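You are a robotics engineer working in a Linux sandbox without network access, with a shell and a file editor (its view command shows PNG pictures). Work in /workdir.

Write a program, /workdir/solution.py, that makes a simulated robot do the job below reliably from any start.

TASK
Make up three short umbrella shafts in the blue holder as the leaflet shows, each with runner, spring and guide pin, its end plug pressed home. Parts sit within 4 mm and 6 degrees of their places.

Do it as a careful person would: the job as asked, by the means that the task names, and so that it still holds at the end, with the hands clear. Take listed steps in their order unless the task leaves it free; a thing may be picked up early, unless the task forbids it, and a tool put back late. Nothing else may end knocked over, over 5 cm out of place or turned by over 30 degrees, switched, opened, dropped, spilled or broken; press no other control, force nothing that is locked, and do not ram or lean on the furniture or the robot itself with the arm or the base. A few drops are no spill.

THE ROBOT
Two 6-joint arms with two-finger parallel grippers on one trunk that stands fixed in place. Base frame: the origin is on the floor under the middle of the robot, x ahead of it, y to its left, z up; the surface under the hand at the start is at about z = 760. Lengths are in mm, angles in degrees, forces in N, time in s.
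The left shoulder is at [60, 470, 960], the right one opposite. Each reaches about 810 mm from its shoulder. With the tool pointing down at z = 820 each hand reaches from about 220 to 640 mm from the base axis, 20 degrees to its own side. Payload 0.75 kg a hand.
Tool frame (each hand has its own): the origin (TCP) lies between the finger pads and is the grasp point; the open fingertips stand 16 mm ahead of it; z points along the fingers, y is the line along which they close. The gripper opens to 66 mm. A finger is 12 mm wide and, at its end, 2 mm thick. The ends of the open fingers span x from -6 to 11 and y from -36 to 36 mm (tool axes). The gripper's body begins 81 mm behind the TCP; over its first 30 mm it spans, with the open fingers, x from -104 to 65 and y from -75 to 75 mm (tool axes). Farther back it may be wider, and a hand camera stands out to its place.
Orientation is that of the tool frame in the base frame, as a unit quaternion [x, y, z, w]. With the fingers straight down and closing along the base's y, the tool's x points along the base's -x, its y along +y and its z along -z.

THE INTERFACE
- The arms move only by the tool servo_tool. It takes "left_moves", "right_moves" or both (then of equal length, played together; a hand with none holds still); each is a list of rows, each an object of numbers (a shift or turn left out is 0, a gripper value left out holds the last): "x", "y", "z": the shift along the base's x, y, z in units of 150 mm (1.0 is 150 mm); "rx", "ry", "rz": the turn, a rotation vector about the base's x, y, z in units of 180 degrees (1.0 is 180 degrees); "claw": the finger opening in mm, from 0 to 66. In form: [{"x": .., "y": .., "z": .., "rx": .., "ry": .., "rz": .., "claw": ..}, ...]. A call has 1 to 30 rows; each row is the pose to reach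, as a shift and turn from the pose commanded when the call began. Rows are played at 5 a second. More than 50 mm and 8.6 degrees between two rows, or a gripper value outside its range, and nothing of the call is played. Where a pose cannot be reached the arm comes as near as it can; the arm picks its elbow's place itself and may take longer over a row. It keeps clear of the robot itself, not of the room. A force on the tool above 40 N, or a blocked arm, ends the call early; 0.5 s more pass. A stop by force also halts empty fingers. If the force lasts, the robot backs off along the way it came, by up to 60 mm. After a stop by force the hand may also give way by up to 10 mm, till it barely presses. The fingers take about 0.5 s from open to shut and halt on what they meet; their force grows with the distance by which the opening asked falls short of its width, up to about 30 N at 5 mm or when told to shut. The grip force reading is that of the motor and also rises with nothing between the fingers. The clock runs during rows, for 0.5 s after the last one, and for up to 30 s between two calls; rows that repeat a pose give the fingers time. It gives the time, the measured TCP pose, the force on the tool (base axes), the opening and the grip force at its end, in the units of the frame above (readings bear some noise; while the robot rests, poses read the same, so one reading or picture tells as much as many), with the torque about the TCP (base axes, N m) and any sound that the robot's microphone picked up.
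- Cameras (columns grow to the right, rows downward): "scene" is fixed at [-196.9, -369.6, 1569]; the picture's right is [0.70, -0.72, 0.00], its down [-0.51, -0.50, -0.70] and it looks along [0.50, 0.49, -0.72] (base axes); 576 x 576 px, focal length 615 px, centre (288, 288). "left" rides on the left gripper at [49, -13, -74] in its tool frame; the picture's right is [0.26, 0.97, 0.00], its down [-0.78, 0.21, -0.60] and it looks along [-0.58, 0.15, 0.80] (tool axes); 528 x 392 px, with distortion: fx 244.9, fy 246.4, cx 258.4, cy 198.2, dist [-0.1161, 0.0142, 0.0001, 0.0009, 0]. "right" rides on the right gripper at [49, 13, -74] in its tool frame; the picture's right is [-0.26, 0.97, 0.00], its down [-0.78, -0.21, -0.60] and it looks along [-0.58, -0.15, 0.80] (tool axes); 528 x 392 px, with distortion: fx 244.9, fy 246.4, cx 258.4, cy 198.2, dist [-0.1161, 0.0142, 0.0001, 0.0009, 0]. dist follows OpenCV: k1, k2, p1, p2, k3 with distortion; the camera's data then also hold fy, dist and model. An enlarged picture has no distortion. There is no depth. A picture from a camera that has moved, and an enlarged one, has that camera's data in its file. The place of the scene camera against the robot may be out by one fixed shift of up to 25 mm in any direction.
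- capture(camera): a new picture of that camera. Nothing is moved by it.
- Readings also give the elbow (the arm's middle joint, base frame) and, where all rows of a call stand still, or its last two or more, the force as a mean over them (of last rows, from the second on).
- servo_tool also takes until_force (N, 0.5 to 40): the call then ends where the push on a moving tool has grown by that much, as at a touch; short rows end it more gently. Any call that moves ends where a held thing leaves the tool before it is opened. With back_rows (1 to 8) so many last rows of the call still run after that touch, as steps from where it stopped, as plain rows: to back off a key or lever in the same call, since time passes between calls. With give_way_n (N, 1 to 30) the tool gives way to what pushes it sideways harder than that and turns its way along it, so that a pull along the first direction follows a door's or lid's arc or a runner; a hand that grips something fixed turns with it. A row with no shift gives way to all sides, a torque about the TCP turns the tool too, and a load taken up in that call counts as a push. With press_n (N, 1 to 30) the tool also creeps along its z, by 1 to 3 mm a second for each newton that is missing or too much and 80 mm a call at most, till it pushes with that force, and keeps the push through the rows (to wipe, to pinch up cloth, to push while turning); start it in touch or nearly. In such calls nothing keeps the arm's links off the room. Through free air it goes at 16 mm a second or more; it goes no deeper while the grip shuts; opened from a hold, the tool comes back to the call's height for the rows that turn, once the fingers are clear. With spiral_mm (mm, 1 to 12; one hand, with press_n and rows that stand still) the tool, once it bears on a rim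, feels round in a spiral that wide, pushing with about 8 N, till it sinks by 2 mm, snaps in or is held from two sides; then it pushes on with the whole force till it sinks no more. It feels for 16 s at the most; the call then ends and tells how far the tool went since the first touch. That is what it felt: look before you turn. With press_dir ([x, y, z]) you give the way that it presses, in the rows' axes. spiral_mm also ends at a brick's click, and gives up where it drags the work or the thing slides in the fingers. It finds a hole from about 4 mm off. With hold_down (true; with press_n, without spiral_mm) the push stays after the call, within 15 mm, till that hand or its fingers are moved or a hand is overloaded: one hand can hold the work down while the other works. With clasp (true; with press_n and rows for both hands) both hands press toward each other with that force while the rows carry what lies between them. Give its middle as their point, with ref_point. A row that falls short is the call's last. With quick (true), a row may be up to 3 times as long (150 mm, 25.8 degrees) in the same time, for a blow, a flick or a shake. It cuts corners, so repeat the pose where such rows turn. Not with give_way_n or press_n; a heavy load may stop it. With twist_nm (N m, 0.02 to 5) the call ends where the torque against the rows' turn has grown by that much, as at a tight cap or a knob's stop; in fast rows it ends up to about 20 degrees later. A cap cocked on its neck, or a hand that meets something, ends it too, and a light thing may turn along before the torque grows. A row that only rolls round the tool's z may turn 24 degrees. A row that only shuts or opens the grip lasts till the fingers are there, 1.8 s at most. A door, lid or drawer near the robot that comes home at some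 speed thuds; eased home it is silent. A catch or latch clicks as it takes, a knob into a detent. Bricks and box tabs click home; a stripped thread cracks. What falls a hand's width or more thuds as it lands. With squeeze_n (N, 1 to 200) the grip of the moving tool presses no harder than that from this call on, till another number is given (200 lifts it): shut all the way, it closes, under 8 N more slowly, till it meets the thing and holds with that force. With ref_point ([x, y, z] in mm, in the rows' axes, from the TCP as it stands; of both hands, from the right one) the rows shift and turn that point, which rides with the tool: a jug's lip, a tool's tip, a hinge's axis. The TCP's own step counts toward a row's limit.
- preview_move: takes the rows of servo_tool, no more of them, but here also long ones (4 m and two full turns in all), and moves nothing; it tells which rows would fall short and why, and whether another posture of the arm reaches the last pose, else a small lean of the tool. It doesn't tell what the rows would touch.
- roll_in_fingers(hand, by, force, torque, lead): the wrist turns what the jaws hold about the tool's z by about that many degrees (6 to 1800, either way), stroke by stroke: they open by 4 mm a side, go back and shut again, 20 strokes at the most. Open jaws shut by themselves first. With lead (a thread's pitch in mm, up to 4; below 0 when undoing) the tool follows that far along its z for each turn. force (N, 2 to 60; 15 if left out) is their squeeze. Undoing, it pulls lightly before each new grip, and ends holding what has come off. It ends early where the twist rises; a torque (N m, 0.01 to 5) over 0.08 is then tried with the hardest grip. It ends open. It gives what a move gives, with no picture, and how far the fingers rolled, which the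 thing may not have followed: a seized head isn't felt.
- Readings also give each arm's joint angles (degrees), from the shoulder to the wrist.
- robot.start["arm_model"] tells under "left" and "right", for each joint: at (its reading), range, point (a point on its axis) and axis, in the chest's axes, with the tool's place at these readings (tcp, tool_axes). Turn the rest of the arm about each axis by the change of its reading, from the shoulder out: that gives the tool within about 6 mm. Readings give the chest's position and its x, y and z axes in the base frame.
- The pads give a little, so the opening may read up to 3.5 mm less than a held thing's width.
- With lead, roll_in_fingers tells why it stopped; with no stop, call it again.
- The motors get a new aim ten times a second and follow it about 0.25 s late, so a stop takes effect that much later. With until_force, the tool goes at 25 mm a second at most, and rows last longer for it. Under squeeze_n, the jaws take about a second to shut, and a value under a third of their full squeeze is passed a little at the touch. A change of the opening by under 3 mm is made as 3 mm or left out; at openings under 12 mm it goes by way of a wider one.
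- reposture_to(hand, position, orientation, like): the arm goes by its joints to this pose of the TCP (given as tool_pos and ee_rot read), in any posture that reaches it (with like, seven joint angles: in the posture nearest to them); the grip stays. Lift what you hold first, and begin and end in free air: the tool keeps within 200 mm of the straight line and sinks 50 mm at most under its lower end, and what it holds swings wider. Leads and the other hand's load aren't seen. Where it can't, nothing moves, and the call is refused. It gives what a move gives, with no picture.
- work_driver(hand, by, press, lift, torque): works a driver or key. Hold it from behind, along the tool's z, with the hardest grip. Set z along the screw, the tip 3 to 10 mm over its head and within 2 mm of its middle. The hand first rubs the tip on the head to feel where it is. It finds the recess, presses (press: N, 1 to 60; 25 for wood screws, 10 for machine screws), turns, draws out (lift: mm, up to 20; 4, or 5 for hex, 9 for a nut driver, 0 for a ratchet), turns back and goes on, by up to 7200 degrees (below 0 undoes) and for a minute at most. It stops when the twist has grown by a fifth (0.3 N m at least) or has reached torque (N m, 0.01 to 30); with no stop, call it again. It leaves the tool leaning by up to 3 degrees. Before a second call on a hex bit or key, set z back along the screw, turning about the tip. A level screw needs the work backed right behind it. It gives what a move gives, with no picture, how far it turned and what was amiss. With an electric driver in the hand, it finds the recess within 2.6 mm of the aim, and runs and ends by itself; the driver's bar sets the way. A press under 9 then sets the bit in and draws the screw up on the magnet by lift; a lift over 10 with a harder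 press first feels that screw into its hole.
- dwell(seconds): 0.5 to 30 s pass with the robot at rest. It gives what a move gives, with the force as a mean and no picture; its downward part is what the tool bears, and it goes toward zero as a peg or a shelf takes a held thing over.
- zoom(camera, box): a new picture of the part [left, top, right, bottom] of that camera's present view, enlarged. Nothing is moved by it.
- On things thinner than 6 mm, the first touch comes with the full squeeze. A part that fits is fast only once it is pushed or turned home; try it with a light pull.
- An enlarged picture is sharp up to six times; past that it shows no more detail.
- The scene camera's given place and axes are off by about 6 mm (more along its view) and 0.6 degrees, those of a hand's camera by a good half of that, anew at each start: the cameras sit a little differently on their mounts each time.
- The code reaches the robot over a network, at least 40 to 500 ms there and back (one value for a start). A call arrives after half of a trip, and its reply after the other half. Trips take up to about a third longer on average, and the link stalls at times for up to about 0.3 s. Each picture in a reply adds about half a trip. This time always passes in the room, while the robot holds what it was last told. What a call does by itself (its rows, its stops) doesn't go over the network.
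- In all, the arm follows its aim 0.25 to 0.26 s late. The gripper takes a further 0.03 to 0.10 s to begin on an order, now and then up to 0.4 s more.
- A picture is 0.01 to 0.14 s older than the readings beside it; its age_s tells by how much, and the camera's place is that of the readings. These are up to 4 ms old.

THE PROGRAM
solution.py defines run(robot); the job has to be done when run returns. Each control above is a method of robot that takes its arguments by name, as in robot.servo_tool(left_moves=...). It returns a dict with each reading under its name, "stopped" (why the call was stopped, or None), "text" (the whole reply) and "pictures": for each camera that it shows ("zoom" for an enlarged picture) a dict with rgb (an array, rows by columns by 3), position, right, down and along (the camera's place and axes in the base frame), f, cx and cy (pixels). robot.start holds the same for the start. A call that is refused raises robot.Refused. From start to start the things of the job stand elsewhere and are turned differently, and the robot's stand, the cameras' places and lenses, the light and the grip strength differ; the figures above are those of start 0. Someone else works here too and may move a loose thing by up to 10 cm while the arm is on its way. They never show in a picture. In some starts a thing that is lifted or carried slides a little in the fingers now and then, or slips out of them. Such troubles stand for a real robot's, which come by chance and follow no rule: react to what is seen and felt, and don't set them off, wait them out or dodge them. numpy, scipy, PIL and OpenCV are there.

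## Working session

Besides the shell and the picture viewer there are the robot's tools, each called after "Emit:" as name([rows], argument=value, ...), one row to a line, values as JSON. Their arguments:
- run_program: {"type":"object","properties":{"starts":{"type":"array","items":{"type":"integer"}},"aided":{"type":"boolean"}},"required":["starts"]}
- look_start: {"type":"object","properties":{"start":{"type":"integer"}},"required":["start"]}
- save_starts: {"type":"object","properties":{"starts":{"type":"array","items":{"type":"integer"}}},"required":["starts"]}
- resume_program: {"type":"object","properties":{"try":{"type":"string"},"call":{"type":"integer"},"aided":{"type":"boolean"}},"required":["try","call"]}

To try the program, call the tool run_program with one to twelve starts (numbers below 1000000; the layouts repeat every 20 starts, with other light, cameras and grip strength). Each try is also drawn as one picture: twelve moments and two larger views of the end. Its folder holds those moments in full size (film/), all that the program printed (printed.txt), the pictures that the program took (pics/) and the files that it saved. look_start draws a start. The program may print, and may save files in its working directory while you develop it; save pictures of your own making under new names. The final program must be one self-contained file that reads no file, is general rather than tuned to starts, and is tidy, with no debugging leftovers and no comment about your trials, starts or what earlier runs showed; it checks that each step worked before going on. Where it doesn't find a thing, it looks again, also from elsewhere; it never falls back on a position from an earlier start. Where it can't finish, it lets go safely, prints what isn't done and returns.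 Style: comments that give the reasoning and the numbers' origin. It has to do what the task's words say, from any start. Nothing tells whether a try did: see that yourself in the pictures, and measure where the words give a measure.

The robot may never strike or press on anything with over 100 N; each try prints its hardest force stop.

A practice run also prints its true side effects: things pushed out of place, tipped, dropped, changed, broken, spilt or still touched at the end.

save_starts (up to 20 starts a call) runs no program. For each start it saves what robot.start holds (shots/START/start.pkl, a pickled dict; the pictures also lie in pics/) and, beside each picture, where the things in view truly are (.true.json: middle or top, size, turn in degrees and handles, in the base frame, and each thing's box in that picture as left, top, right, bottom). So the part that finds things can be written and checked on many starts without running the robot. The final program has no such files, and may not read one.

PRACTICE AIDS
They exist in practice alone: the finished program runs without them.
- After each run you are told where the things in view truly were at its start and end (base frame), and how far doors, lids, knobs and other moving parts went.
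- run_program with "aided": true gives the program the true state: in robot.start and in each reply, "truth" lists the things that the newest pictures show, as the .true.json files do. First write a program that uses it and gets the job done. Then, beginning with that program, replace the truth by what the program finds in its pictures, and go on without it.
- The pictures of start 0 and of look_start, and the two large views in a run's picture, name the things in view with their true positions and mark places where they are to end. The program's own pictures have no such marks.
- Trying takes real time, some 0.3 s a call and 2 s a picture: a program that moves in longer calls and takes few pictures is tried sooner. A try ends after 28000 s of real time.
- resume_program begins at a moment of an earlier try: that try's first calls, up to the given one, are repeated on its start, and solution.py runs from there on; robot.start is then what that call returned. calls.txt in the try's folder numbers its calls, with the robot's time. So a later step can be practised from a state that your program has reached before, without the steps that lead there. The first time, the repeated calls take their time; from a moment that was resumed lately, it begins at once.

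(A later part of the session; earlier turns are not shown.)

View /workdir/runs/031_start106/film.png

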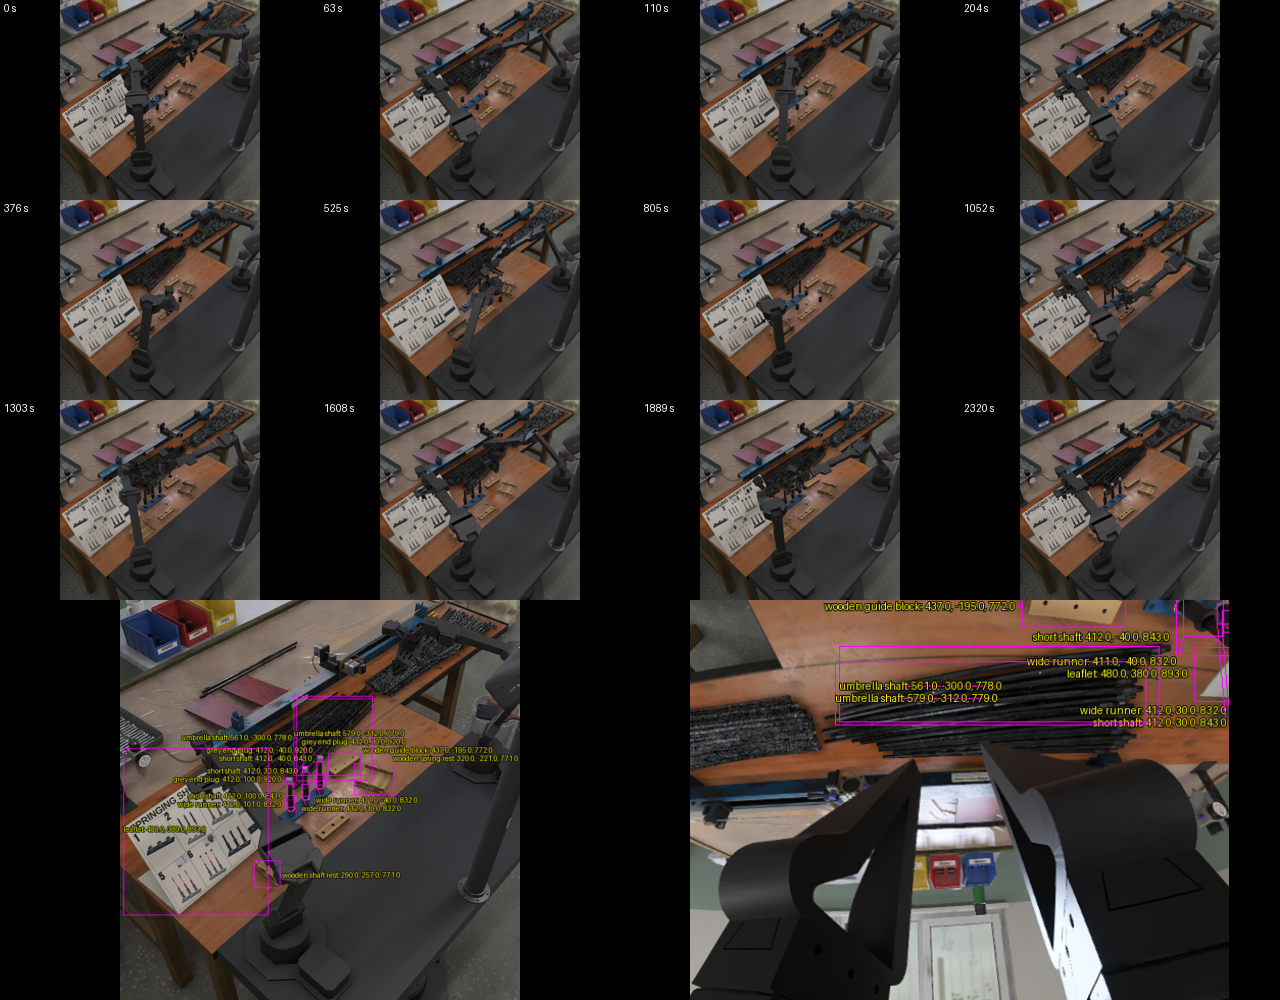

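```bash
cd /workdir/dev; cat build.py; cat src/00_head.py src/10_geom.py src/15_solid.py; sed -n '1,91p;151,400p' src/20_arm.py
```

```text
import glob,sys,re
# build.py final | dev [extra files]
files=sorted(glob.glob('/workdir/dev/src/*.py'))
parts=[open(f).read() for f in files]
lib=parts[0]+open('/workdir/dev/devlog.py').read()+''.join(parts[1:])
open('/workdir/dev/lib.py','w').write(lib)
if len(sys.argv)>1:
    if sys.argv[1]=='final':
        s=''.join(l for l in ''.join(parts).splitlines(True) if '# DEV' not in l).rstrip()+'\n'
    else: s=lib+''.join(open(f).read() for f in sys.argv[2:])
    compile(s,'solution.py','exec'); open('/workdir/solution.py','w').write(s)
"""Makes up three short umbrella shafts in the blue holder, in the leaflet's order."""
import collections
import contextlib
import functools
import itertools

import cv2
import numpy as np
from scipy.linalg import block_diag
from scipy.optimize import least_squares
from scipy.spatial import ConvexHull
from scipy.spatial.transform import Rotation

DEG = np.pi / 180
UP = np.array([0.0, 0.0, 1.0])
RNG = np.random.default_rng(0)


class Trouble(Exception):
    """A step did not work; the caller may look again and retry."""


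class NoWay(Trouble):
    """No move was found, and none was made."""


class Slipped(Trouble):
    """The fingers have lost their part."""


class Hopeless(Trouble):
    """All that could be tried has been tried."""


# ---------------------------------------------------------------- geometry
# Poses are 4x4 matrices. Most helpers take stacks of them, so that thousands
# of candidate poses can be weighed at once.

def norm(v):
    return np.linalg.norm(v, axis=-1)


def unit(v):
    return v / np.maximum(norm(v), 1e-9)[..., None]


def vec(x, y, z):
    return np.stack(np.broadcast_arrays(x, y, z), -1).astype(float)


def turn(axis, angle):
    """Rotation about coordinate axis 0, 1 or 2."""
    R = np.zeros(np.shape(angle) + (3, 3))
    i, j = (axis + 1) % 3, (axis + 2) % 3
    R[..., axis, axis] = 1
    R[..., i, i] = R[..., j, j] = np.cos(angle)
    R[..., j, i] = np.sin(angle)
    R[..., i, j] = -np.sin(angle)
    return R


def rot(v):
    return Rotation.from_rotvec(v).as_matrix()


def rotvec(R):
    return Rotation.from_matrix(R).as_rotvec()


def pose(R, p):
    T = np.zeros(np.broadcast_shapes(np.shape(R)[:-2], np.shape(p)[:-1]) + (4, 4))
    T[..., :3, :3], T[..., :3, 3], T[..., 3, 3] = R, p, 1
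    return T


def spun(angle):
    return pose(turn(2, angle), np.zeros(3))


def shifted(T, d):
    return pose(T[..., :3, :3], T[..., :3, 3] + d)


def inv(T):
    R = np.swapaxes(T[..., :3, :3], -1, -2)
    return pose(R, -(R @ T[..., :3, 3:])[..., 0])


def apply(T, X):
    """Points X (n, 3) of the frame T, in its parent frame."""
    return np.asarray(X, float) @ np.swapaxes(T[..., :3, :3], -1, -2) + T[..., None, :3, 3]


def nudged(T, x):
    """T shifted by x[:3] and turned about its own origin by x[3:]."""
    return pose(rot(x[..., 3:]) @ T[..., :3, :3], T[..., :3, 3] + x[..., :3])


def gap(A, B):
    """The x for which nudged(B, x) is A."""
    return np.concatenate([A[..., :3, 3] - B[..., :3, 3],
                           rotvec(A[..., :3, :3] @ np.swapaxes(B[..., :3, :3], -1, -2))], -1)


def swing(a, b):
    """Rotation vector of the shortest turn from direction a to direction b."""
    c = np.cross(a, b)
    return unit(c) * np.arctan2(norm(c), np.sum(a * b, -1))[..., None]


def facing(heading, dip, spin=0.0):
    """Axes whose z has this compass heading and dips so far below the horizon.
    With no spin, x (a hand's camera side) is the underside."""
    return turn(2, heading) @ turn(1, np.pi / 2 + dip) @ turn(2, spin)


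def ramp(x, zero, one):
    return np.clip((x - zero) / (one - zero), 0, 1)


def circle(radius, count):
    a = (np.arange(count) + 0.5) * 2 * np.pi / count
    return radius * vec(np.cos(a), np.sin(a), 0)


def grid(*axes):
    return [a.ravel() for a in np.meshgrid(*axes, indexing="ij")]


# ------------------------------------------------------------------ solids

class Solid:
    """A convex body: to keep clear of, to hide things from a camera, and to be seen in outline."""

    def __init__(self, points):
        self.hull = ConvexHull(points)
        self.corners = self.hull.points[self.hull.vertices]
        self.faces = np.unique(self.hull.equations.round(4), axis=0).astype(np.float32)
        self.middle = (self.corners.min(0) + self.corners.max(0)) / 2
        self.radius = norm(self.corners - self.middle).max()

    def heights(self, X):
        """How far points are outside each face."""
        return X.astype(np.float32) @ self.faces[:, :3].T + self.faces[:, 3]

    def crossed(self, X, eye):
        """Which lines from X to the eye pass through the body."""
        X, eye = np.broadcast_arrays(X, eye)
        near = norm(np.cross(self.middle - X, unit(eye - X))) < self.radius
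        a, b = self.heights(X[near]), self.heights(eye[near])
        t = a / np.where(a == b, 1e-9, a - b)
        near[near] = (np.where(a > 0, t, 0).max(1) < np.where(b > 0, t, 1).min(1)) & ~np.any((a > 0) & (b > 0), 1)
        return near

    def outline(self, eye, spacing):
        """Points on the outline that this eye sees, their tangents and their outward directions."""
        front = self.hull.equations @ np.r_[eye, 1] > 0
        face, k = np.nonzero(front[:, None] & ~front[self.hull.neighbors])
        a, b = (self.hull.points[self.hull.simplices[face, (k + i) % 3]] for i in (1, 2))
        reached = np.cumsum(norm(b - a))
        s = np.arange(spacing / 2, reached.max(initial=0), spacing)
        edge = np.searchsorted(reached, s)
        tangent = unit(b - a)[edge]
        X = b[edge] - tangent * (reached[edge] - s)[:, None]
        outward = unit(np.cross(tangent, eye - X))
        return X, tangent, outward * np.sign(np.sum(outward * (X - self.middle), 1))[:, None]

    @functools.cache
    def skin(self, spacing):
        """Points all over the surface."""
        points = [self.corners]
        for triangle in self.hull.points[self.hull.simplices]:
            n = int(1.5 * norm(triangle - np.roll(triangle, 1, 0)).max() / spacing) + 1
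            i, j = np.triu_indices(n + 1)
            points.append(vec(i, j - i, n - j) @ triangle / n)
        points = np.concatenate(points)
        return points[np.unique(np.floor(points / spacing), axis=0, return_index=True)[1]]


def box(x, y, z):
    return Solid(vec(*grid(x, y, z)))


def prism(x, y, z):
    """An outline in x and z, drawn out along y."""
    return Solid(np.vstack([vec(x, side, z) for side in y]))


def lathe(*profile, sides=24):
    """A solid round the z axis through these (radius, z)."""
    return Solid(np.vstack([circle(r, sides) + z * UP for r, z in profile]))


# The hand in the tool frame, and the forearm from the wrist's centre, as the
# other hand's camera shows them. A finger's y counts outward from its pad.
FINGER = np.vstack([vec(*grid([-1.8, 8.7], [0, 2], [16.5])), vec(*grid([-28, 28], [0, 23], [-44])),
                    vec(*grid([-30, 30], [0, 23], [-52])), vec(*grid([-22, 22], [2, 23], [-74]))])
PALM = [box([-26, 26], [-76, 76], [-102, -70]),                           # the fingers' rail
        prism([20, 55, 67, 52, 20], [-25, 25], [-76, -67, -82, -93, -90]),    # the camera
        prism([-20, -93, -110, -70, -20], [-27, 27], [-115, -93, -124, -142, -138]),    # the bracket opposite
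        lathe((44, -102), (44, -225), sides=8)]     # the wrist
FOREARM_BODY = box([-32, 32], [-36, 36], [-320, 25])


@functools.cache
def fingers(opening):
    return [Solid((FINGER + [0, opening / 2, 0]) * [1, s, 1]) for s in (-1, 1)]


def behind_fingers(X, eye, opening):
    return np.any([finger.crossed(X, eye) for finger in fingers(round(opening))], 0)


# -------------------------------------------------------------------- arms
# Joints: waist, shoulder, elbow, forearm roll, wrist pitch, hand spin. Lengths
# and the upper arm's crank are those of robot.start["arm_model"].
UPPER_ARM, FOREARM, HAND, CRANK = 305.85, 300.0, 199.7, 11.227 * DEG
# Inside the true ranges, and away from a straight elbow (11 degrees) and a
# straight wrist (0), near which servo_tool cannot follow rows accurately.
JOINT_LOW = np.array([-120, -60, 44, -150, 22, -168]) * DEG
JOINT_HIGH = np.array([120, 64, 150, 150, 120, 168]) * DEG
JOINT_LEEWAY = 6 * DEG    # by which these limits may be passed at need
JOINT_LEVER = np.array([600, 600, 450, 150, 200, 70])   # mm of hand travel per radian
SHAKE = np.radians([0.12, 0.12, 0.18, 0.2, 0.15, 0.22])    # scatter of a repeated move


def weight_torques(q):
    """Rough torque (N m) that the arm's own weight puts on each joint."""
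    fore, roll, pitch = q[..., 1] + q[..., 2], q[..., 3], q[..., 4]
    s, c = np.sin(fore), np.cos(fore)
    elbow = 3.7 * s + 0.7 * (c * np.cos(roll) * np.sin(pitch) + s * np.cos(pitch))
    return np.stack([0 * s, 5.85 * np.sin(q[..., 1] + CRANK) + elbow, elbow,
                     -0.7 * s * np.sin(roll) * np.sin(pitch),
                     0.7 * (s * np.cos(roll) * np.cos(pitch) + c * np.sin(pitch)), 0 * s], -1)


class Chain:
    """Kinematics of one arm, from joint readings, with the errors of a real one."""
    # Expected size of each error: shoulder's place, lean of the stand, joint
    # zeros, bending per N m, link lengths, camera's seat on the hand.
    SPREAD = np.r_[[60, 60, 6], [0.1 * DEG] * 2, np.array([3, 0.7, 0.7, 3, 3, 3]) * DEG,
                   np.array([1e-3, 0.05, 0.1, 0.4, 0.4, 1e-3]) * DEG, [0.7] * 2,
                   [3] * 3, [0.4 * DEG] * 3]

    def __init__(self, shoulder, errors=np.zeros(len(SPREAD))):
        self.errors = errors
        self.base = pose(rot(np.r_[errors[3:5], 0]), shoulder + errors[:3])
        self.zero, self.bend = errors[5:11], errors[11:17]
        self.upper, self.fore = UPPER_ARM + errors[17], FOREARM + errors[18]
        self.seat = errors[19:]

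    def links(self, q):
        """Poses of the forearm (at the wrist's centre) and of the tool."""
        q = q + self.zero + self.bend * weight_torques(q)
        waist = self.base[:3, :3] @ turn(2, q[..., 0])
        elbow = self.base[:3, 3] + (waist @ turn(1, q[..., 1] + CRANK))[..., 2] * self.upper
        fore = waist @ turn(1, q[..., 1] + q[..., 2]) @ turn(2, q[..., 3])
        wrist = elbow + fore[..., 2] * self.fore
        R = fore @ turn(1, q[..., 4]) @ turn(2, q[..., 5])
        return pose(fore, wrist), pose(R, wrist + R[..., 2] * HAND)

    def tool(self, q):
        return self.links(q)[1]

    def joints(self, T):
        """Readings at which the tool is at T, elbow up and wrist bent forward."""
        T = inv(self.base) @ T
        w = T[..., :3, 3] - T[..., :3, 2] * HAND
        d, u, f = norm(w), self.upper, self.fore
        waist, slope = np.arctan2(w[..., 1], w[..., 0]), np.arccos(w[..., 2] / d)
        shoulder = slope - np.arccos(np.clip((u * u + d * d - f * f) / (2 * u * d), -1, 1)) - CRANK
        fore = slope + np.arccos(np.clip((f * f + d * d - u * u) / (2 * f * d), -1, 1))
        M = np.swapaxes(turn(2, waist) @ turn(1, fore), -1, -2) @ T[..., :3, :3]
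        q = np.stack([waist, shoulder, fore - shoulder, np.arctan2(M[..., 1, 2], M[..., 0, 2]),
                      np.arccos(np.clip(M[..., 2, 2], -1, 1)),
                      np.arctan2(M[..., 2, 1], -M[..., 2, 0])], -1) - self.zero
        return q - self.bend * weight_torques(q - self.bend * weight_torques(q))


def joint_room(q):
    """How far (radians) the nearest joint is from its limit; below 0 is out of reach."""
    return np.minimum(q - JOINT_LOW, JOINT_HIGH - q).min(-1)


def travel(a, b):
    """Roughly how far the hand goes between two postures."""
    return norm((b - a) * JOINT_LEVER)


class Arm:
    """One arm: its readings, its calibration and moves that allow for its friction.

    A joint stays put until its command has crossed a dead band, and then trails it
    by half that band plus its sag. A Kalman filter learns this lag from every move.
    Any move also shakes all joints by about 1 mm at the hand, so the command of a
    joint that is to stay put is kept in the middle of its band.
    """
    # The lag's terms: the commanded pose's unknown offset (shift, turn), then for each joint its
    # sag per N m, its half band, the band's growth per N m, and a rest that varies with posture.
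    LAG = np.r_[np.zeros(6), np.radians([[0, -0.14, -0.14, -0.5, -0.5, 0], [0.17, 0.28, 0.2, 0.2, 0.15, 0.2],
                                         [0, 0.07, 0.07, 0.2, 0.2, 0], [0] * 6]).ravel()]
    LAG_SPREAD = np.r_[[4] * 3, [0.6 * DEG] * 3,
                       np.radians([[0, 0.02, 0.03, 0.2, 0.2, 0], [0.04, 0.12, 0.1, 0.03, 0.04, 0.03],
                                   [0, 0.02, 0.02, 0.08, 0.08, 0], [0.05] * 6]).ravel()]

    def lag_terms(self, q, way):
        T, load = self.nominal.tool(q), weight_torques(q)
        per_nudge = np.linalg.inv(gap(self.nominal.tool(q + 1e-5 * np.eye(6)), T).T / 1e-5)
        return np.c_[per_nudge[:, :3], per_nudge[:, 3:] @ T[:3, :3],
                     np.diag(load), np.diag(way), np.diag(way * np.abs(load)), np.eye(6)]

    def yielding(self, q, force):
        """How far beyond q the joints must be sent for the tool to push with this force."""
        lever = (self.chain.tool(q + 1e-5 * np.eye(6)) - self.chain.tool(q))[:, :3, 3] / 1e-5 / 1000
        return -self.lag[6:12] * (lever @ force)

    def learn_lag(self, start, path, aim, way):
        self.lag_cover[-6:, -6:] += np.eye(6) * ((0.005 + min(travel(start, self.q) / 5000, 0.04)) * DEG) ** 2
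        last = np.diff(np.vstack([start, path])[-4:], axis=0)
        brisk = travel(0, last).max() > 9    # the arm then comes to rest less predictably
        driven = np.abs(last.sum(0)) > 2 * SHAKE
        H = self.lag_terms(self.q, way)[driven]
        noise = np.diag(SHAKE[driven] * (2 if brisk else 1.2)) ** 2
        gain = self.lag_cover @ H.T @ np.linalg.inv(H @ self.lag_cover @ H.T + noise)
        self.lag += gain @ ((aim - self.q)[driven] - H @ self.lag)
        self.lag_cover -= gain @ H @ self.lag_cover

    def send(self, rows):
        reply = self.robot.servo_tool(**{self.side + "_moves": [dict(row, claw=self.claw) for row in rows]})
        self.read(reply)
        self.other.read(reply)
        self.heard += str(reply.get("heard", ""))
        self.reply = reply  # DEV
        return reply

    def play(self, rows):
        """False if the robot cut these rows short."""
        reply = self.send(rows)
        if reply["stopped"] or "out of reach" in reply["text"]:
            print('STOP', reply['stopped'], [l for l in reply['text'].splitlines() if 'reach' in l])  # DEV
            self.lose_command()
            self.send([{}] * 4)    # a stop halts the fingers too
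            _NC[0] += 1  # DEV
            return False
        return True

    def follow(self, path, claw=None, touching=False):
        """Moves through these joint readings, one row each. False if the robot cut it short."""
        self.claw = self.claw if claw is None else float(claw)
        start, aims = self.q, [self.aim]
        ways = np.sign(np.diff(np.vstack([start, path]), axis=0).round(5))
        driven = [q + self.lag_terms(q, way) @ self.lag for q, way in zip(path, ways)]
        slack = path[-1] + self.lag_terms(path[-1], np.zeros(6)) @ self.lag
        for aim in driven + [driven[-1]] * 2 + [slack]:    # two rows more to arrive, as the arm follows 0.25 s late
            step = gap(*self.nominal.tool(np.array([aim, aims[-1]])))
            count = int(max(norm(step[:3]) / 46, norm(step[3:]) / (8 * DEG))) + 1    # rows may be 50 mm, 8.6 degrees
            aims.extend(np.linspace(aims[-1], aim, count + 1)[1:])
        self.aim, poses = aims[-1], self.nominal.tool(np.array(aims))
        for first in range(0, len(poses) - 1, 30):
            steps = gap(poses[first + 1:first + 31], poses[first]) / ([150] * 3 + [np.pi] * 3)
            if not self.play([dict(zip(("x", "y", "z", "rx", "ry", "rz"), step)) for step in steps.tolist()]):
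                LOGMOVE(self, start, path, steps, self.reply, touching)  # DEV
                return False
            LOGMOVE(self, start, path, steps, self.reply, touching)  # DEV
        if not touching:
            self.learn_lag(start, path, driven[-1], ways[-1])
        return True

    def grip(self, opening):
        """Moves only the fingers, which does not shake the arm. They may start 0.5 s late."""
        self.claw = float(opening)
        self.play([{}] * 4)
        LOGMOVE(self, self.q, [self.q], None, self.reply, True)  # DEV

    def sweep(self, *postures, claw=None):
        """Goes through these postures on straight lines in joint space, easing in and out."""
        path = []
        for a, b in zip((self.q,) + postures, postures):
            for n in itertools.count(2):
                leg = a + (b - a) * (0.5 - 0.5 * np.cos(np.linspace(0, np.pi, n + 1)))[:, None]
                T = self.nominal.tool(leg)
                step = gap(T[1:], T[:-1])
                # Two thirds of the top speed, at which the arm keeps to its way and stops smoothly.
                if (norm(step[:, :3]).max() < 32 and norm(step[:, 3:]).max() < 6.3 * DEG
                        and np.abs(np.diff(leg, axis=0)).max() < 9 * DEG):
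                    break
            path.extend(leg[1:])
        return self.follow(path, claw)

    def line_to(self, T, step):
        off = gap(T, self.T)
        n = int(max(norm(off[:3]) / step, norm(off[3:]) / (3 * DEG))) + 1
        return self.chain.joints(nudged(self.T, off * np.linspace(0, 1, n + 1)[1:, None]))

    def glide(self, T, step=5.0, touching=False):
        """Moves the tool to T on a straight line, so many mm a row."""
        return self.follow(self.line_to(T, step), touching=touching)

    def best_step(self, T, point, tolerance):
        """How far a point of the tool frame is from where T has it, in tolerances (as in
        nudged), and the joint step that mends this best with the least shaking."""
        carried = pose(np.eye(3), point)
        choices = np.array(list(itertools.product((0.0, 1.0), repeat=6)))[1:]
        off = gap(T @ carried, self.T @ carried) / tolerance
        J = (gap(self.chain.tool(self.q + 1e-5 * np.eye(6)) @ carried, self.T @ carried) / tolerance).T / 1e-5
        used, dear = J * choices[:, None], (0.6 / DEG) ** 2    # a degree of any joint weighs 0.6 tolerances
        steps = np.linalg.solve(used.mT @ used + dear * np.eye(6), (off @ used)[..., None])[..., 0]
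        shaking = choices * (0.1 + SHAKE ** 2 * np.sum(J ** 2, 0))
        cost = np.sum((steps @ J.T - off) ** 2 + dear * steps ** 2 + shaking, 1)
        return np.abs(off).max(), steps[cost.argmin()]

    def settle(self, T, point, tolerance, tries=14, touching=True):
        """Nudges single joints until that point is within its tolerances, less choosy as the tries run out."""
        balked = np.zeros(6)
        for allowed in np.linspace(0.75, 1.4, tries):
            off, step = self.best_step(T, point, tolerance)
            if off < allowed:
                return
            before = self.q
            self.follow([before + step + np.sign(step) * balked * SHAKE / 2], touching=touching)
            balked = np.where(np.abs(self.q - before) > SHAKE / 3, 0, balked + (step != 0))
```

```bash
cd /workdir/dev; cat src/40_plan.py src/55_grasp.py
```

```text
# ---------------------------------------------------------------- planning
FAR = 40.0         # clearances are not told apart beyond this
BENCH_EDGE = -185  # its front edge
TRAVEL_ROOM = 14   # kept on free moves: the arm strays by up to half of it
NARROW_ROOM = 8.5  # kept where there is no more
ARM_ROOM = 28      # kept between the arms, so that the robot's own guard never bends a move
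GUARD_EDGE = np.array([171, 0, 852])    # base frame; behind and below it, that guard keeps a hand off the platform


class Thing:
    """A shape at a pose on the bench."""

    def __init__(self, shape, T):
        self.shape, self.T = shape, T

    def skin(self):
        return apply(self.T, self.shape.skin)

    def at(self, z):
        """The point so far along its axis."""
        return self.T[:3, 3] + z * self.T[:3, 2]

    @property
    def middle(self):
        return self.at(self.shape.length / 2)

    def away(self, X):
        """Roughly how far these points are outside it."""
        return self.shape.away((X - self.T[:3, 3]) @ self.T[:3, :3])

    def hides(self, X, eye):
        R, p = self.T[:3, :3], self.T[:3, 3]
        return np.any([solid.crossed((X - p) @ R, (eye - p) @ R) for solid in self.shape.solids], 0)


class Cloud:
    """Points to keep clear of, sorted into cells so that the distant ones cost little."""
    CELL = 24

    def __init__(self, points):
        self.points = np.concatenate(points).astype(np.float32)
        cells = np.floor(self.points / self.CELL).astype(int)
        _, first, self.cell = np.unique(cells @ [1, 1000, 1000000], return_index=True, return_inverse=True)
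        self.centres = (cells[first] + 0.5) * self.CELL

    def distances(self, solid, T, far=FAR):
        """For each pose T of a solid, its distance from the nearest point."""
        normals = (solid.faces[:, :3] @ T[:, :3, :3].mT).swapaxes(0, 1).astype(np.float32)
        offsets = (solid.faces[:, 3:] - np.sum(normals * T[:, :3, 3], -1)).astype(np.float32)
        rough = (normals @ self.centres.T.astype(np.float32) + offsets[..., None]).max(0)
        near = rough < np.minimum(far, rough.min(1, keepdims=True) + self.CELL) + self.CELL
        some = np.flatnonzero(near.any(0)[self.cell])
        i, j = np.nonzero(near[:, self.cell[some]])
        nearest = np.full(len(T), far, np.float32)
        local = np.einsum("nk,nkl->ln", self.points[some[j]] - T[i, :3, 3], T[i, :3, :3]).astype(np.float32)
        np.minimum.at(nearest, i, (solid.faces[:, :3] @ local + solid.faces[:, 3:]).max(0))
        return nearest


def lowest(solid, T):
    return apply(T, solid.corners)[..., 2].min(-1)


def along_the_row(sight):
    """The cost of a line of sight that has the shafts one behind the other, black on black."""
    return ramp(np.abs(unit(sight[..., :2])[..., 0]), 0.45, 0.2)


def between(a, b):
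    """Postures on the joint-space line from a to b, about 12 mm of hand travel apart."""
    return np.linspace(a, b, int(travel(a, b) / 12) + 2)


class Worker(Arm):
    """An arm that knows what is on the bench and finds its own ways and viewpoints."""

    def __init__(self, robot, side, things):
        super().__init__(robot, side)
        self.things = things
        self.parked = np.radians([[self.sign * waist, -20, 105, 0, 70, 0] for waist in (15, 0, 30)])
        self.intended = []    # postures in whose way the other arm must not stay

    def bodies(self, q, opening=None):
        """The arm's solids, each with its pose at these readings."""
        forearm, T = self.chain.links(q)
        hand = PALM + fingers(round(self.opening if opening is None else opening))
        return [(FOREARM_BODY, forearm)] + [(solid, T) for solid in hand]

    def skin(self, *postures):
        return Cloud([apply(T, solid.skin(20)) for q in postures for solid, T in self.laden(q)])

    def hides(self, X, eye):
        return np.any([solid.crossed((X - T[:3, 3]) @ T[:3, :3], (eye - T[:3, 3]) @ T[:3, :3])
                       for solid, T in self.bodies(self.q)], 0)

    def obstacles(self, ignored=()):
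        return [thing for thing in self.things if thing is not self.held and thing not in ignored]

    def cloud(self, ignored=()):
        return Cloud([thing.skin() for thing in self.obstacles(ignored)])

    def laden(self, q, opening=None):
        """The solids of the arm and of what it holds."""
        load = self.held.shape.solids if self.held else []
        return self.bodies(q, opening) + [(solid, self.chain.tool(q) @ self.hold) for solid in load]

    def guard_room(self, q):
        """Clearance from the platform as the guard reckons it: by uncalibrated readings, which can be 15 mm off."""
        T, outward = self.nominal.tool(q), turn(1, np.linspace(0, np.pi / 2, 7)) @ UP
        return np.min([((apply(T, solid.corners) - GUARD_EDGE) @ outward.T).min(-2).max(-1) for solid in PALM], 0)

    def room(self, q, things, other, opening=None):
        """For each posture, its clearance from the bench and a cloud of things, and that from the other arm's cloud."""
        own, mutual = np.min([[np.minimum(things.distances(solid, T), lowest(solid, T)), other.distances(solid, T)]
                              for solid, T in self.laden(q, opening)], 0)
        return np.c_[np.minimum(own, self.guard_room(q)), mutual]

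    def close_room(self, q, opening, cloud, obstacles, ample):
        """Clearance in close work, where the fingers may come 5 mm nearer to things than the rest of the arm."""
        bodies = self.bodies(q, opening)
        rooms = [np.minimum(cloud.distances(solid, T, ample + more), lowest(solid, T)) - more
                 for (solid, T), more in zip(bodies, [5] * (len(bodies) - 2) + [0, 0])]
        rooms.append(self.guard_room(q) - 5)
        # A fingertip is thin enough to pass between the cloud's points.
        tips = apply(bodies[-1][1], np.vstack([(FINGER[:4] + [0, opening / 2, 0]) * [1, s, 1] for s in (-1, 1)]))
        middle, spread = tips.mean((0, 1)), norm(np.ptp(tips, axis=(0, 1)))
        return np.min(rooms + [t.away(tips).min(1) for t in obstacles if t.away(middle) < spread + ample], 0)

    def room_test(self, goal, opening, room):
        """A test of whether the move between two postures, on the way to the goal, keeps this much room."""
        clouds, ends = (self.cloud(), self.other.skin(self.other.q)), np.array([self.q, goal])
        at_ends = self.room(ends, *clouds, opening) - 1
        at_ends[1, 1] = ARM_ROOM

        def free(a, b):
            q = between(a, b)
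            # Close to a cramped end there cannot be more room than that end has.
            need = np.min(at_ends + 0.1 * travel(q[:, None], ends)[..., None], 1).clip(max=[room, ARM_ROOM])
            return (joint_room(b) > min(joint_room(ends).min(), 0) - DEG
                    and all(np.all(self.room(q[some], *clouds, opening) >= need[some])
                            for some in (slice(1, None, 5), slice(1, None))))    # a quick test first

        return free

    def plain_way(self, goal, free):
        """Postures that lead to the goal, straight or by a simple detour, or None."""
        ends = np.array([self.q, goal])
        if free(*ends):
            return [goal]
        # Both ends raised and drawn back, toward the shoulder or along the fingers; or one posture in between.
        T = self.chain.tool(ends)
        inward = unit((self.chain.base[:3, 3] - T[:, :3, 3]) * [1, 1, 0])
        ways = [self.chain.joints(shifted(T, back + UP * np.maximum(z - T[:, 2, 3:], 0)))
                for z in (60, 120, 180, 240, 300)
                for back in (0, 60 * inward, 120 * inward, -50 * T[:, :3, 2], -110 * T[:, :3, 2])]
        middle = self.chain.tool(ends[0] + (goal - ends[0]) * RNG.uniform(0.1, 0.9, (80, 6)))
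        ways += list(self.chain.joints(shifted(middle, RNG.normal([-40, 0, 70], 70, (80, 3))))[:, None])
        for way in sorted((np.vstack([self.q, way, goal]) for way in ways), key=lambda w: travel(w[1:], w[:-1]).sum()):
            if all(free(a, b) for a, b in zip(way, way[1:])):
                return list(way[1:])
        return None

    def winding_way(self, goal, free):
        """Grows a tree of short, free moves from either end until the two can be joined; None if they cannot."""
        def nearest(tree, q):
            return tree[travel(np.array([branch[-1] for branch in tree]), q).argmin()]

        trees = [[self.q]], [[goal]]    # a branch is its postures from the root on
        for own in (0, 1) * 600:
            lure = trees[own][0][0] + RNG.normal(0, RNG.uniform(20, 200), 6) / JOINT_LEVER
            branch = nearest(trees[own], lure)
            q = branch[-1] + (lure - branch[-1]) * min(50 / travel(lure, branch[-1]), 1)
            if free(branch[-1], q):
                trees[own].append(branch + [q])
                opposite = nearest(trees[1 - own], q)
                if free(q, opposite[-1]):
                    return (branch + [q] + opposite[::-1])[::-1 if own else 1][1:]
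        return None

    def way_to(self, goals, claw):
        """A way to the first of these postures that has one; only if it must be, a narrow or winding way."""
        plain = itertools.product([self.plain_way], (TRAVEL_ROOM, NARROW_ROOM), goals[:6])
        for find, room, goal in [*plain, (self.winding_way, NARROW_ROOM, goals[0])]:
            if way := find(goal, self.room_test(goal, claw, room)):
                if room < TRAVEL_ROOM: SAY('  narrow', find.__name__, len(way))  # DEV
                return way
        raise NoWay(f"no free way for the {self.side} arm")

    def go(self, goals, claw=None):
        if not self.sweep(*self.way_to(goals, claw), claw=claw):
            raise Trouble(f"the {self.side} arm was stopped on its way")

    def park(self):
        """Draws back to its own side, high and near the shoulder."""
        if travel(self.q, self.parked).min() > 20:
            self.go(self.parked)

    def viewpoints(self, points, distance, elevation=(20, 88), count=4000, share=1.0, subject=()):
        """Reachable postures from which this share of the points is seen, and their eyes."""
        centre = (points.min(0) + points.max(0)) / 2
        ahead = centre - self.chain.base[:3, 3]
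        R = facing(np.arctan2(ahead[1], ahead[0]) + RNG.uniform(-80, 80, count) * DEG,
                   RNG.uniform(elevation[0], elevation[1] + 25, count) * DEG, RNG.normal(0, 35, count) * DEG)
        # The band of the picture that lies above the fingertips.
        sight = unit(vec(RNG.uniform(-0.4, -0.05, count), RNG.uniform(-0.3, 0.3, count), 1))
        local = self.camera[:3, 3] + sight * RNG.uniform(*distance, (count, 1))
        T = pose(R, centre - (R @ local[..., None])[..., 0])
        q, eye = self.chain.joints(T), (T @ self.camera)[:, :3, 3]
        rise = np.degrees(np.arcsin(unit(eye - centre)[:, 2]))
        keep = (joint_room(q) > 2 * DEG) & (rise > elevation[0]) & (rise < elevation[1])
        q, T, eye = q[keep], T[keep], eye[keep]
        u = lens_pixels(self.lens, apply(inv(T @ self.camera), points))
        seen = np.all((u > 12) & (u < np.array(self.lens["rgb"].shape[1::-1]) - 12), -1)
        seen &= ~behind_fingers(apply(inv(T), points), self.camera[:3, 3], self.opening)
        keep = seen.mean(1) >= share
        q, eye, seen = q[keep], eye[keep], seen[keep]
        for thing in self.things + [self.other]:
            if thing not in subject and thing is not self.held:
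                seen &= ~thing.hides(points, eye[:, None])
        keep = seen.mean(1) >= share
        return q[keep], eye[keep]

    def go_best(self, q, cost, room=TRAVEL_ROOM):
        """Goes to the cheapest of these postures that has room."""
        q, clouds = q[np.argsort(cost)], (self.cloud(), self.other.skin(self.other.q, *self.other.intended))
        for first in range(0, len(q), 30):
            batch = q[first:first + 30]
            batch = batch[np.all(self.room(batch, *clouds) > [room, ARM_ROOM], 1)]
            if len(batch):
                return self.go(batch)
        raise NoWay(f"no room for the {self.side} hand's camera")

    def face(self, points, distance, elevation, earlier, subject, shunned=()):
        """Brings the camera before a row of points: square to it, and a quarter turn round it from earlier ones."""
        middle, axis = points.mean(0), unit(points[-1] - points[0])
        for share in (1.0, 0.7, 0.4):
            q, eye = self.viewpoints(points, distance, elevation, 8000, share, subject)
            cost = travel(self.q, q) / 1500 + norm(eye - middle) / 200 + 3 * (unit(eye - middle) @ axis) ** 4
            cost += along_the_row(eye - middle) * (middle[2] > 100)
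            for camera in earlier:
                cost += 4 * (unit(np.cross(eye - middle, axis)) @ unit(np.cross(camera[:3, 3] - middle, axis))) ** 2
            for camera in shunned:
                cost += 2 * ramp(norm(eye - camera[:3, 3]), 70, 20)
            try:
                return self.go_best(q, cost)
            except NoWay:
                distance = (distance[0], distance[1] + 50)
        raise NoWay(f"no room for the {self.side} hand's camera")


# ------------------------------------------------------------------ grasps
# A hold is a part's pose in the tool frame. Its slant is the angle by which the
# hand dips while the part is upright, and leans while the part lies flat.
Grip = collections.namedtuple("Grip", "low high width slant depth rests")
# Where along a part the pads go (long parts are taken near their centre of mass), its width there, the best slant,
# how far below the mouth its lower end belongs, and the tilts in which it may be set down, with their costs.
GRIPS = {SHAFT: Grip(56, 72, 13, 38, 28, {92: 4}), RUNNER: Grip(23.7, 32, 27.8, 50, 102, {0: 0, 84: 1, 180: 5}),
         SPRING: Grip(54, 70, 8.6, 46, 146, {90: 4}), PIN: Grip(45, 52, 9.1, 50, 63, {87: 4}),
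         PLUG: Grip(8.7, 20, 18.1, 45, 8.7, {90: 0, 180: 5})}
INNER_PARTS = (SPRING, PIN)    # these vanish in the shaft
STUBBY_PARTS = (RUNNER, PLUG)
# Other stretches of a part (from, to, width) by which it can be taken, just to move it.
MAKESHIFTS = {SHAFT: [(3, 19, 13), (92, 108, 13), (132, 148, 13)], RUNNER: [(0, 7, 22)],
              SPRING: [(2, 18, 8.6), (28, 44, 8.6)], PIN: [(7, 17, 5), (26, 36, 5)], PLUG: [(0, 7, 9.6)]}
PAD = np.array([4.0, 0, 11])    # the middle of the pads' ends, in the tool frame
LIFT = 34.0      # straight up, which draws a pin 14 mm clear of its block
APPROACH = 18.0  # so far above its place, a part is handed over from free to close moves
Plan = collections.namedtuple("Plan", "cost arm part T opening width", defaults=[None] * 5)


def best_of(plans):
    return min(plans, key=lambda plan: plan.cost, default=Plan(np.inf))


def on_pad(X):
    """How far points of the tool frame are within the pads' outline, which widens from the tip as FINGER has it."""
    x, back = X[..., 0], 16.5 - X[..., 2]
    return np.min([back, 0.92 * (x + 1.8 + 0.43 * back), 0.95 * (8.7 + 0.32 * back - x)], 0)


def holds(grip, slant, point=PAD):
    """Holds with the middle of the part's grip at this point of the tool."""
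    R = turn(1, -np.pi / 2 - slant)
    return pose(R, point - R[..., 2] * (grip.low + grip.high) / 2)


def firmness(shape, grip, H):
    """How much (up to 1) of the grip is on the pads in these holds; 0 where they would first meet a wider piece."""
    wider = shape.skin[norm(shape.skin[:, :2]) > grip.width / 2 + 1.5]
    covered = ramp(on_pad(apply(H, vec(0, 0, np.linspace(grip.low, grip.high, 9)))), 0.7, 3.5)
    return covered.mean(-1) * np.all(on_pad(apply(H, wider)) < -2, -1)


def cheapest(legs, cost, opening, obstacles, least, ample, leeway=0.0):
    """The cost and index of the best candidate. Each leg is an arm with the candidates' tool poses and
    the heights it passes above them. Tight joints and less than ample room add to the given costs.
    The joints may go beyond their planning limits by the leeway."""
    postures = []
    for arm, T, heights in legs:
        q = arm.chain.joints(shifted(T[:, None], vec(0, 0, heights)))
        slack = joint_room(q).min(1)
        # A nearly straight wrist shakes more.
        cost = cost + ramp(slack, 8 * DEG, 0) + 0.5 * ramp(q[..., 4].min(1), 55 * DEG, 20 * DEG)
        cost[(slack + leeway < 1.5 * DEG) | (np.abs(np.diff(q, axis=1)).max((1, 2)) > 1)] = np.inf
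        cost[np.min([lowest(solid, T) for solid in PALM + fingers(round(opening))], 0) + min(heights) < least] = np.inf
        postures += [(arm, each) for each in q.swapaxes(0, 1)]
    total, cloud = np.full(len(cost), np.inf), Cloud([thing.skin() for thing in obstacles])
    for batch in np.array_split(np.argsort(cost), len(cost) // 60 + 1):
        batch = batch[cost[batch] < total.min()]
        room = np.full(len(batch), FAR)
        for arm, q in postures:
            if len(batch):
                room = np.minimum(room, arm.close_room(q[batch], opening, cloud, obstacles, ample))
                batch, room = batch[room > least], room[room > least]
        total[batch] = cost[batch] + 2 * ramp(room, ample, least) ** 2
    return total.min(), total.argmin()


def lead_depth(shape, hold):
    """How far the hand can lead a part down. The fingertips have to stay above the shaft's rim."""
    return apply(inv(hold), FINGER[:4])[:, 2].min() - 3 if shape in INNER_PARTS else GRIPS[shape].depth


def placing(arm, part, hold, mouth, obstacles):
    """The best tool pose that has the part upright, its lower end at the mouth, with room to lead it down."""
    opening, heights = GRIPS[part.shape].width + 14, np.linspace(-lead_depth(part.shape, hold), APPROACH, 5)
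    T = pose(turn(2, np.arange(-180, 180, 4) * DEG), mouth) @ inv(hold)
    apart = [t for t in obstacles if t.shape is HOLDER or (t is not part and norm((t.middle - mouth)[:2]) > 8)]
    cost = along_the_row(mouth - (T @ arm.camera)[:, :3, 3])
    # No part sits in the hand just as planned, so planning keeps some room and joint range in reserve.
    least, leeway = (2, JOINT_LEEWAY) if arm.held else (5, 0)
    cost, best = cheapest([(arm, T, heights)], cost, opening, apart, least, 16, leeway)
    return Plan(cost, arm, part, T[best], opening)


def laying(arm, part, hold, taker, obstacles):
    """The best tool pose at which to set the part down on the bench for the taker to get a good hold of it."""
    n, shape, grip = 5000, part.shape, GRIPS[part.shape]
    obstacles = [thing for thing in obstacles if thing is not part]
    tilt, cost = RNG.choice(list(grip.rests.items()), n).T
    places = RNG.uniform([-145, -150, 0], [-70, 150, 0], (n, 3))    # before the holder, where both arms reach
    P = shape.centred(turn(2, RNG.uniform(-np.pi, np.pi, n)) @ turn(1, tilt * DEG), places)
    P[:, 2, 3] -= np.min([lowest(solid, P) for solid in shape.solids], 0)
    axis = apply(P, vec(0, 0, np.linspace(0, shape.length, int(shape.length / 15) + 2)))
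    free = np.min([thing.away(axis) for thing in obstacles] + [axis[..., 0] - BENCH_EDGE], (0, 2)) - grip.width / 2
    cost = np.where(free > 6, cost + 2 * ramp(free, 35, 6), np.inf)
    # The fingertips may stand out beyond a thin part, which then has to be let go just above the bench.
    drop = RNG.choice([0, 0, 3, 6, 10] if arm.held else [0, 0, 3], n)
    T, cost = shifted(P, vec(0, 0, drop)) @ inv(unspun(hold)), cost + drop
    spin = spun(RNG.uniform(-np.pi, np.pi, n) * (tilt % 180 == 0))
    then = P @ spin @ inv(holds(grip, np.where(tilt == 180, -140, 36) * DEG))
    cost, best = cheapest([(arm, T, [2, LIFT]), (taker, then, [6, LIFT])], cost, grip.width + 10, obstacles, 0, 4)
    return Plan(cost, arm, part, T[best], grip.width + 10)


def unspun(hold):
    """A hold, turned about the part's own axis till it is as holds() has it."""
    z = hold[:3, 2]
    x = unit([0, 0, 1] - z * z[2])
    return pose(np.c_[x, np.cross(z, x), z], hold[:3, 3])


def best_pick(arm, part, T, cost, width, obstacles):
    """The best of these tool poses at which to close on a part so wide; in a tight spot the fingers open less."""
    obstacles, plans = [thing for thing in obstacles if thing is not part], []
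    for spare, dear in ((10, 0), (6, 0.6)):
        total, best = cheapest([(arm, T, [0, LIFT / 3, LIFT])], cost + dear, width + spare, obstacles, 0.6, 4)
        plans.append(Plan(total, arm, part, T[best], width + spare, width))
    return best_of(plans)


def grasping(arm, part, grip, slants, then, obstacles):
    """The best grasp with one of these slants (degrees); then(hold) is the cost of what follows."""
    n, slants = 12000, np.radians(slants)
    from_above = np.abs(np.arcsin(np.sin(slants)) - np.arcsin(part.T[2, 2].clip(-1, 1))) < 80 * DEG
    later = np.array([then(hold) if able else np.inf for hold, able in zip(holds(grip, slants), from_above)])
    if np.isinf(later).all():
        return Plan(np.inf)
    which = RNG.choice(np.flatnonzero(np.isfinite(later)), n)
    H = holds(grip, slants[which], vec(RNG.uniform(-2, 9, n), 0, RNG.uniform(7, 16, n)))
    firm = firmness(part.shape, grip, H)
    # The pads close nearly level, all the more on a shaft, which has flats there.
    about = np.pi * RNG.integers(2, size=n) + RNG.normal(0, 0.35 + 3 * part.T[2, 2] ** 4, n) * RNG.random(n)
    ends = np.array([np.eye(4), end_for_end(SPRING)])[RNG.integers(2 if part.shape is SPRING else 1, size=n)]
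    T = part.T @ ends @ spun(about) @ inv(H)
    askew = np.abs(T[:, 2, 1]) * (6 if part.shape is SHAFT else 2)
    cost = np.where(firm > 0.35, later[which] + 3 * (1 - firm) + askew, np.inf)
    return best_pick(arm, part, T, cost, grip.width, obstacles)


def slant_of(hold):
    return np.degrees(np.arctan2(-hold[2, 2], -hold[0, 2]))


def fitting_cost(arm, part, mouth, obstacles, hold):
    return placing(arm, part, hold, mouth, obstacles).cost + ((slant_of(hold) - GRIPS[part.shape].slant) / 20) ** 2


def endwise_grasp(arm, part, way, then):
    """The best grasp with a pad on either end of a stubby part, for one that lies alongside something."""
    hold = part.shape.centred(turn(0, way * np.pi / 2), PAD)
    T = part.T @ spun(np.arange(0, 360, 4) * DEG) @ inv(hold)
    return best_pick(arm, part, T, then(hold) + 1 + T[:, 2, 2], part.shape.length, arm.things)


def shifting_grasp(arm, part, taker, later):
    """The best grasp with which to lay the part out afresh, given the obstacles that there will be later."""
    def then(hold):
        return laying(arm, part, hold, taker, later).cost

    grip, slants = GRIPS[part.shape], [-147, -140, -110, -80, -50, -20, 0, 20, 40, 55, 70, 85, 110, 160, 180]
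    makeshifts = [grasping(arm, part, grip._replace(low=low, high=high, width=width), slants, then, arm.things)
                  for low, high, width in MAKESHIFTS[part.shape]]
    makeshifts += [endwise_grasp(arm, part, way, then) for way in (-1, 1) if part.shape in STUBBY_PARTS]
    makeshift = best_of(makeshifts)
    return best_of([grasping(arm, part, grip, slants, then, arm.things), makeshift._replace(cost=makeshift.cost + 2)])


def direct_grasp(arm, part, mouth, obstacles):
    """The best grasp with which this arm can also lead the part into the mouth."""
    return grasping(arm, part, GRIPS[part.shape], [15, 22, 28, 34, 40, 46, 54, 62, 70, 78],
                    functools.partial(fitting_cost, arm, part, mouth, obstacles), obstacles)
```

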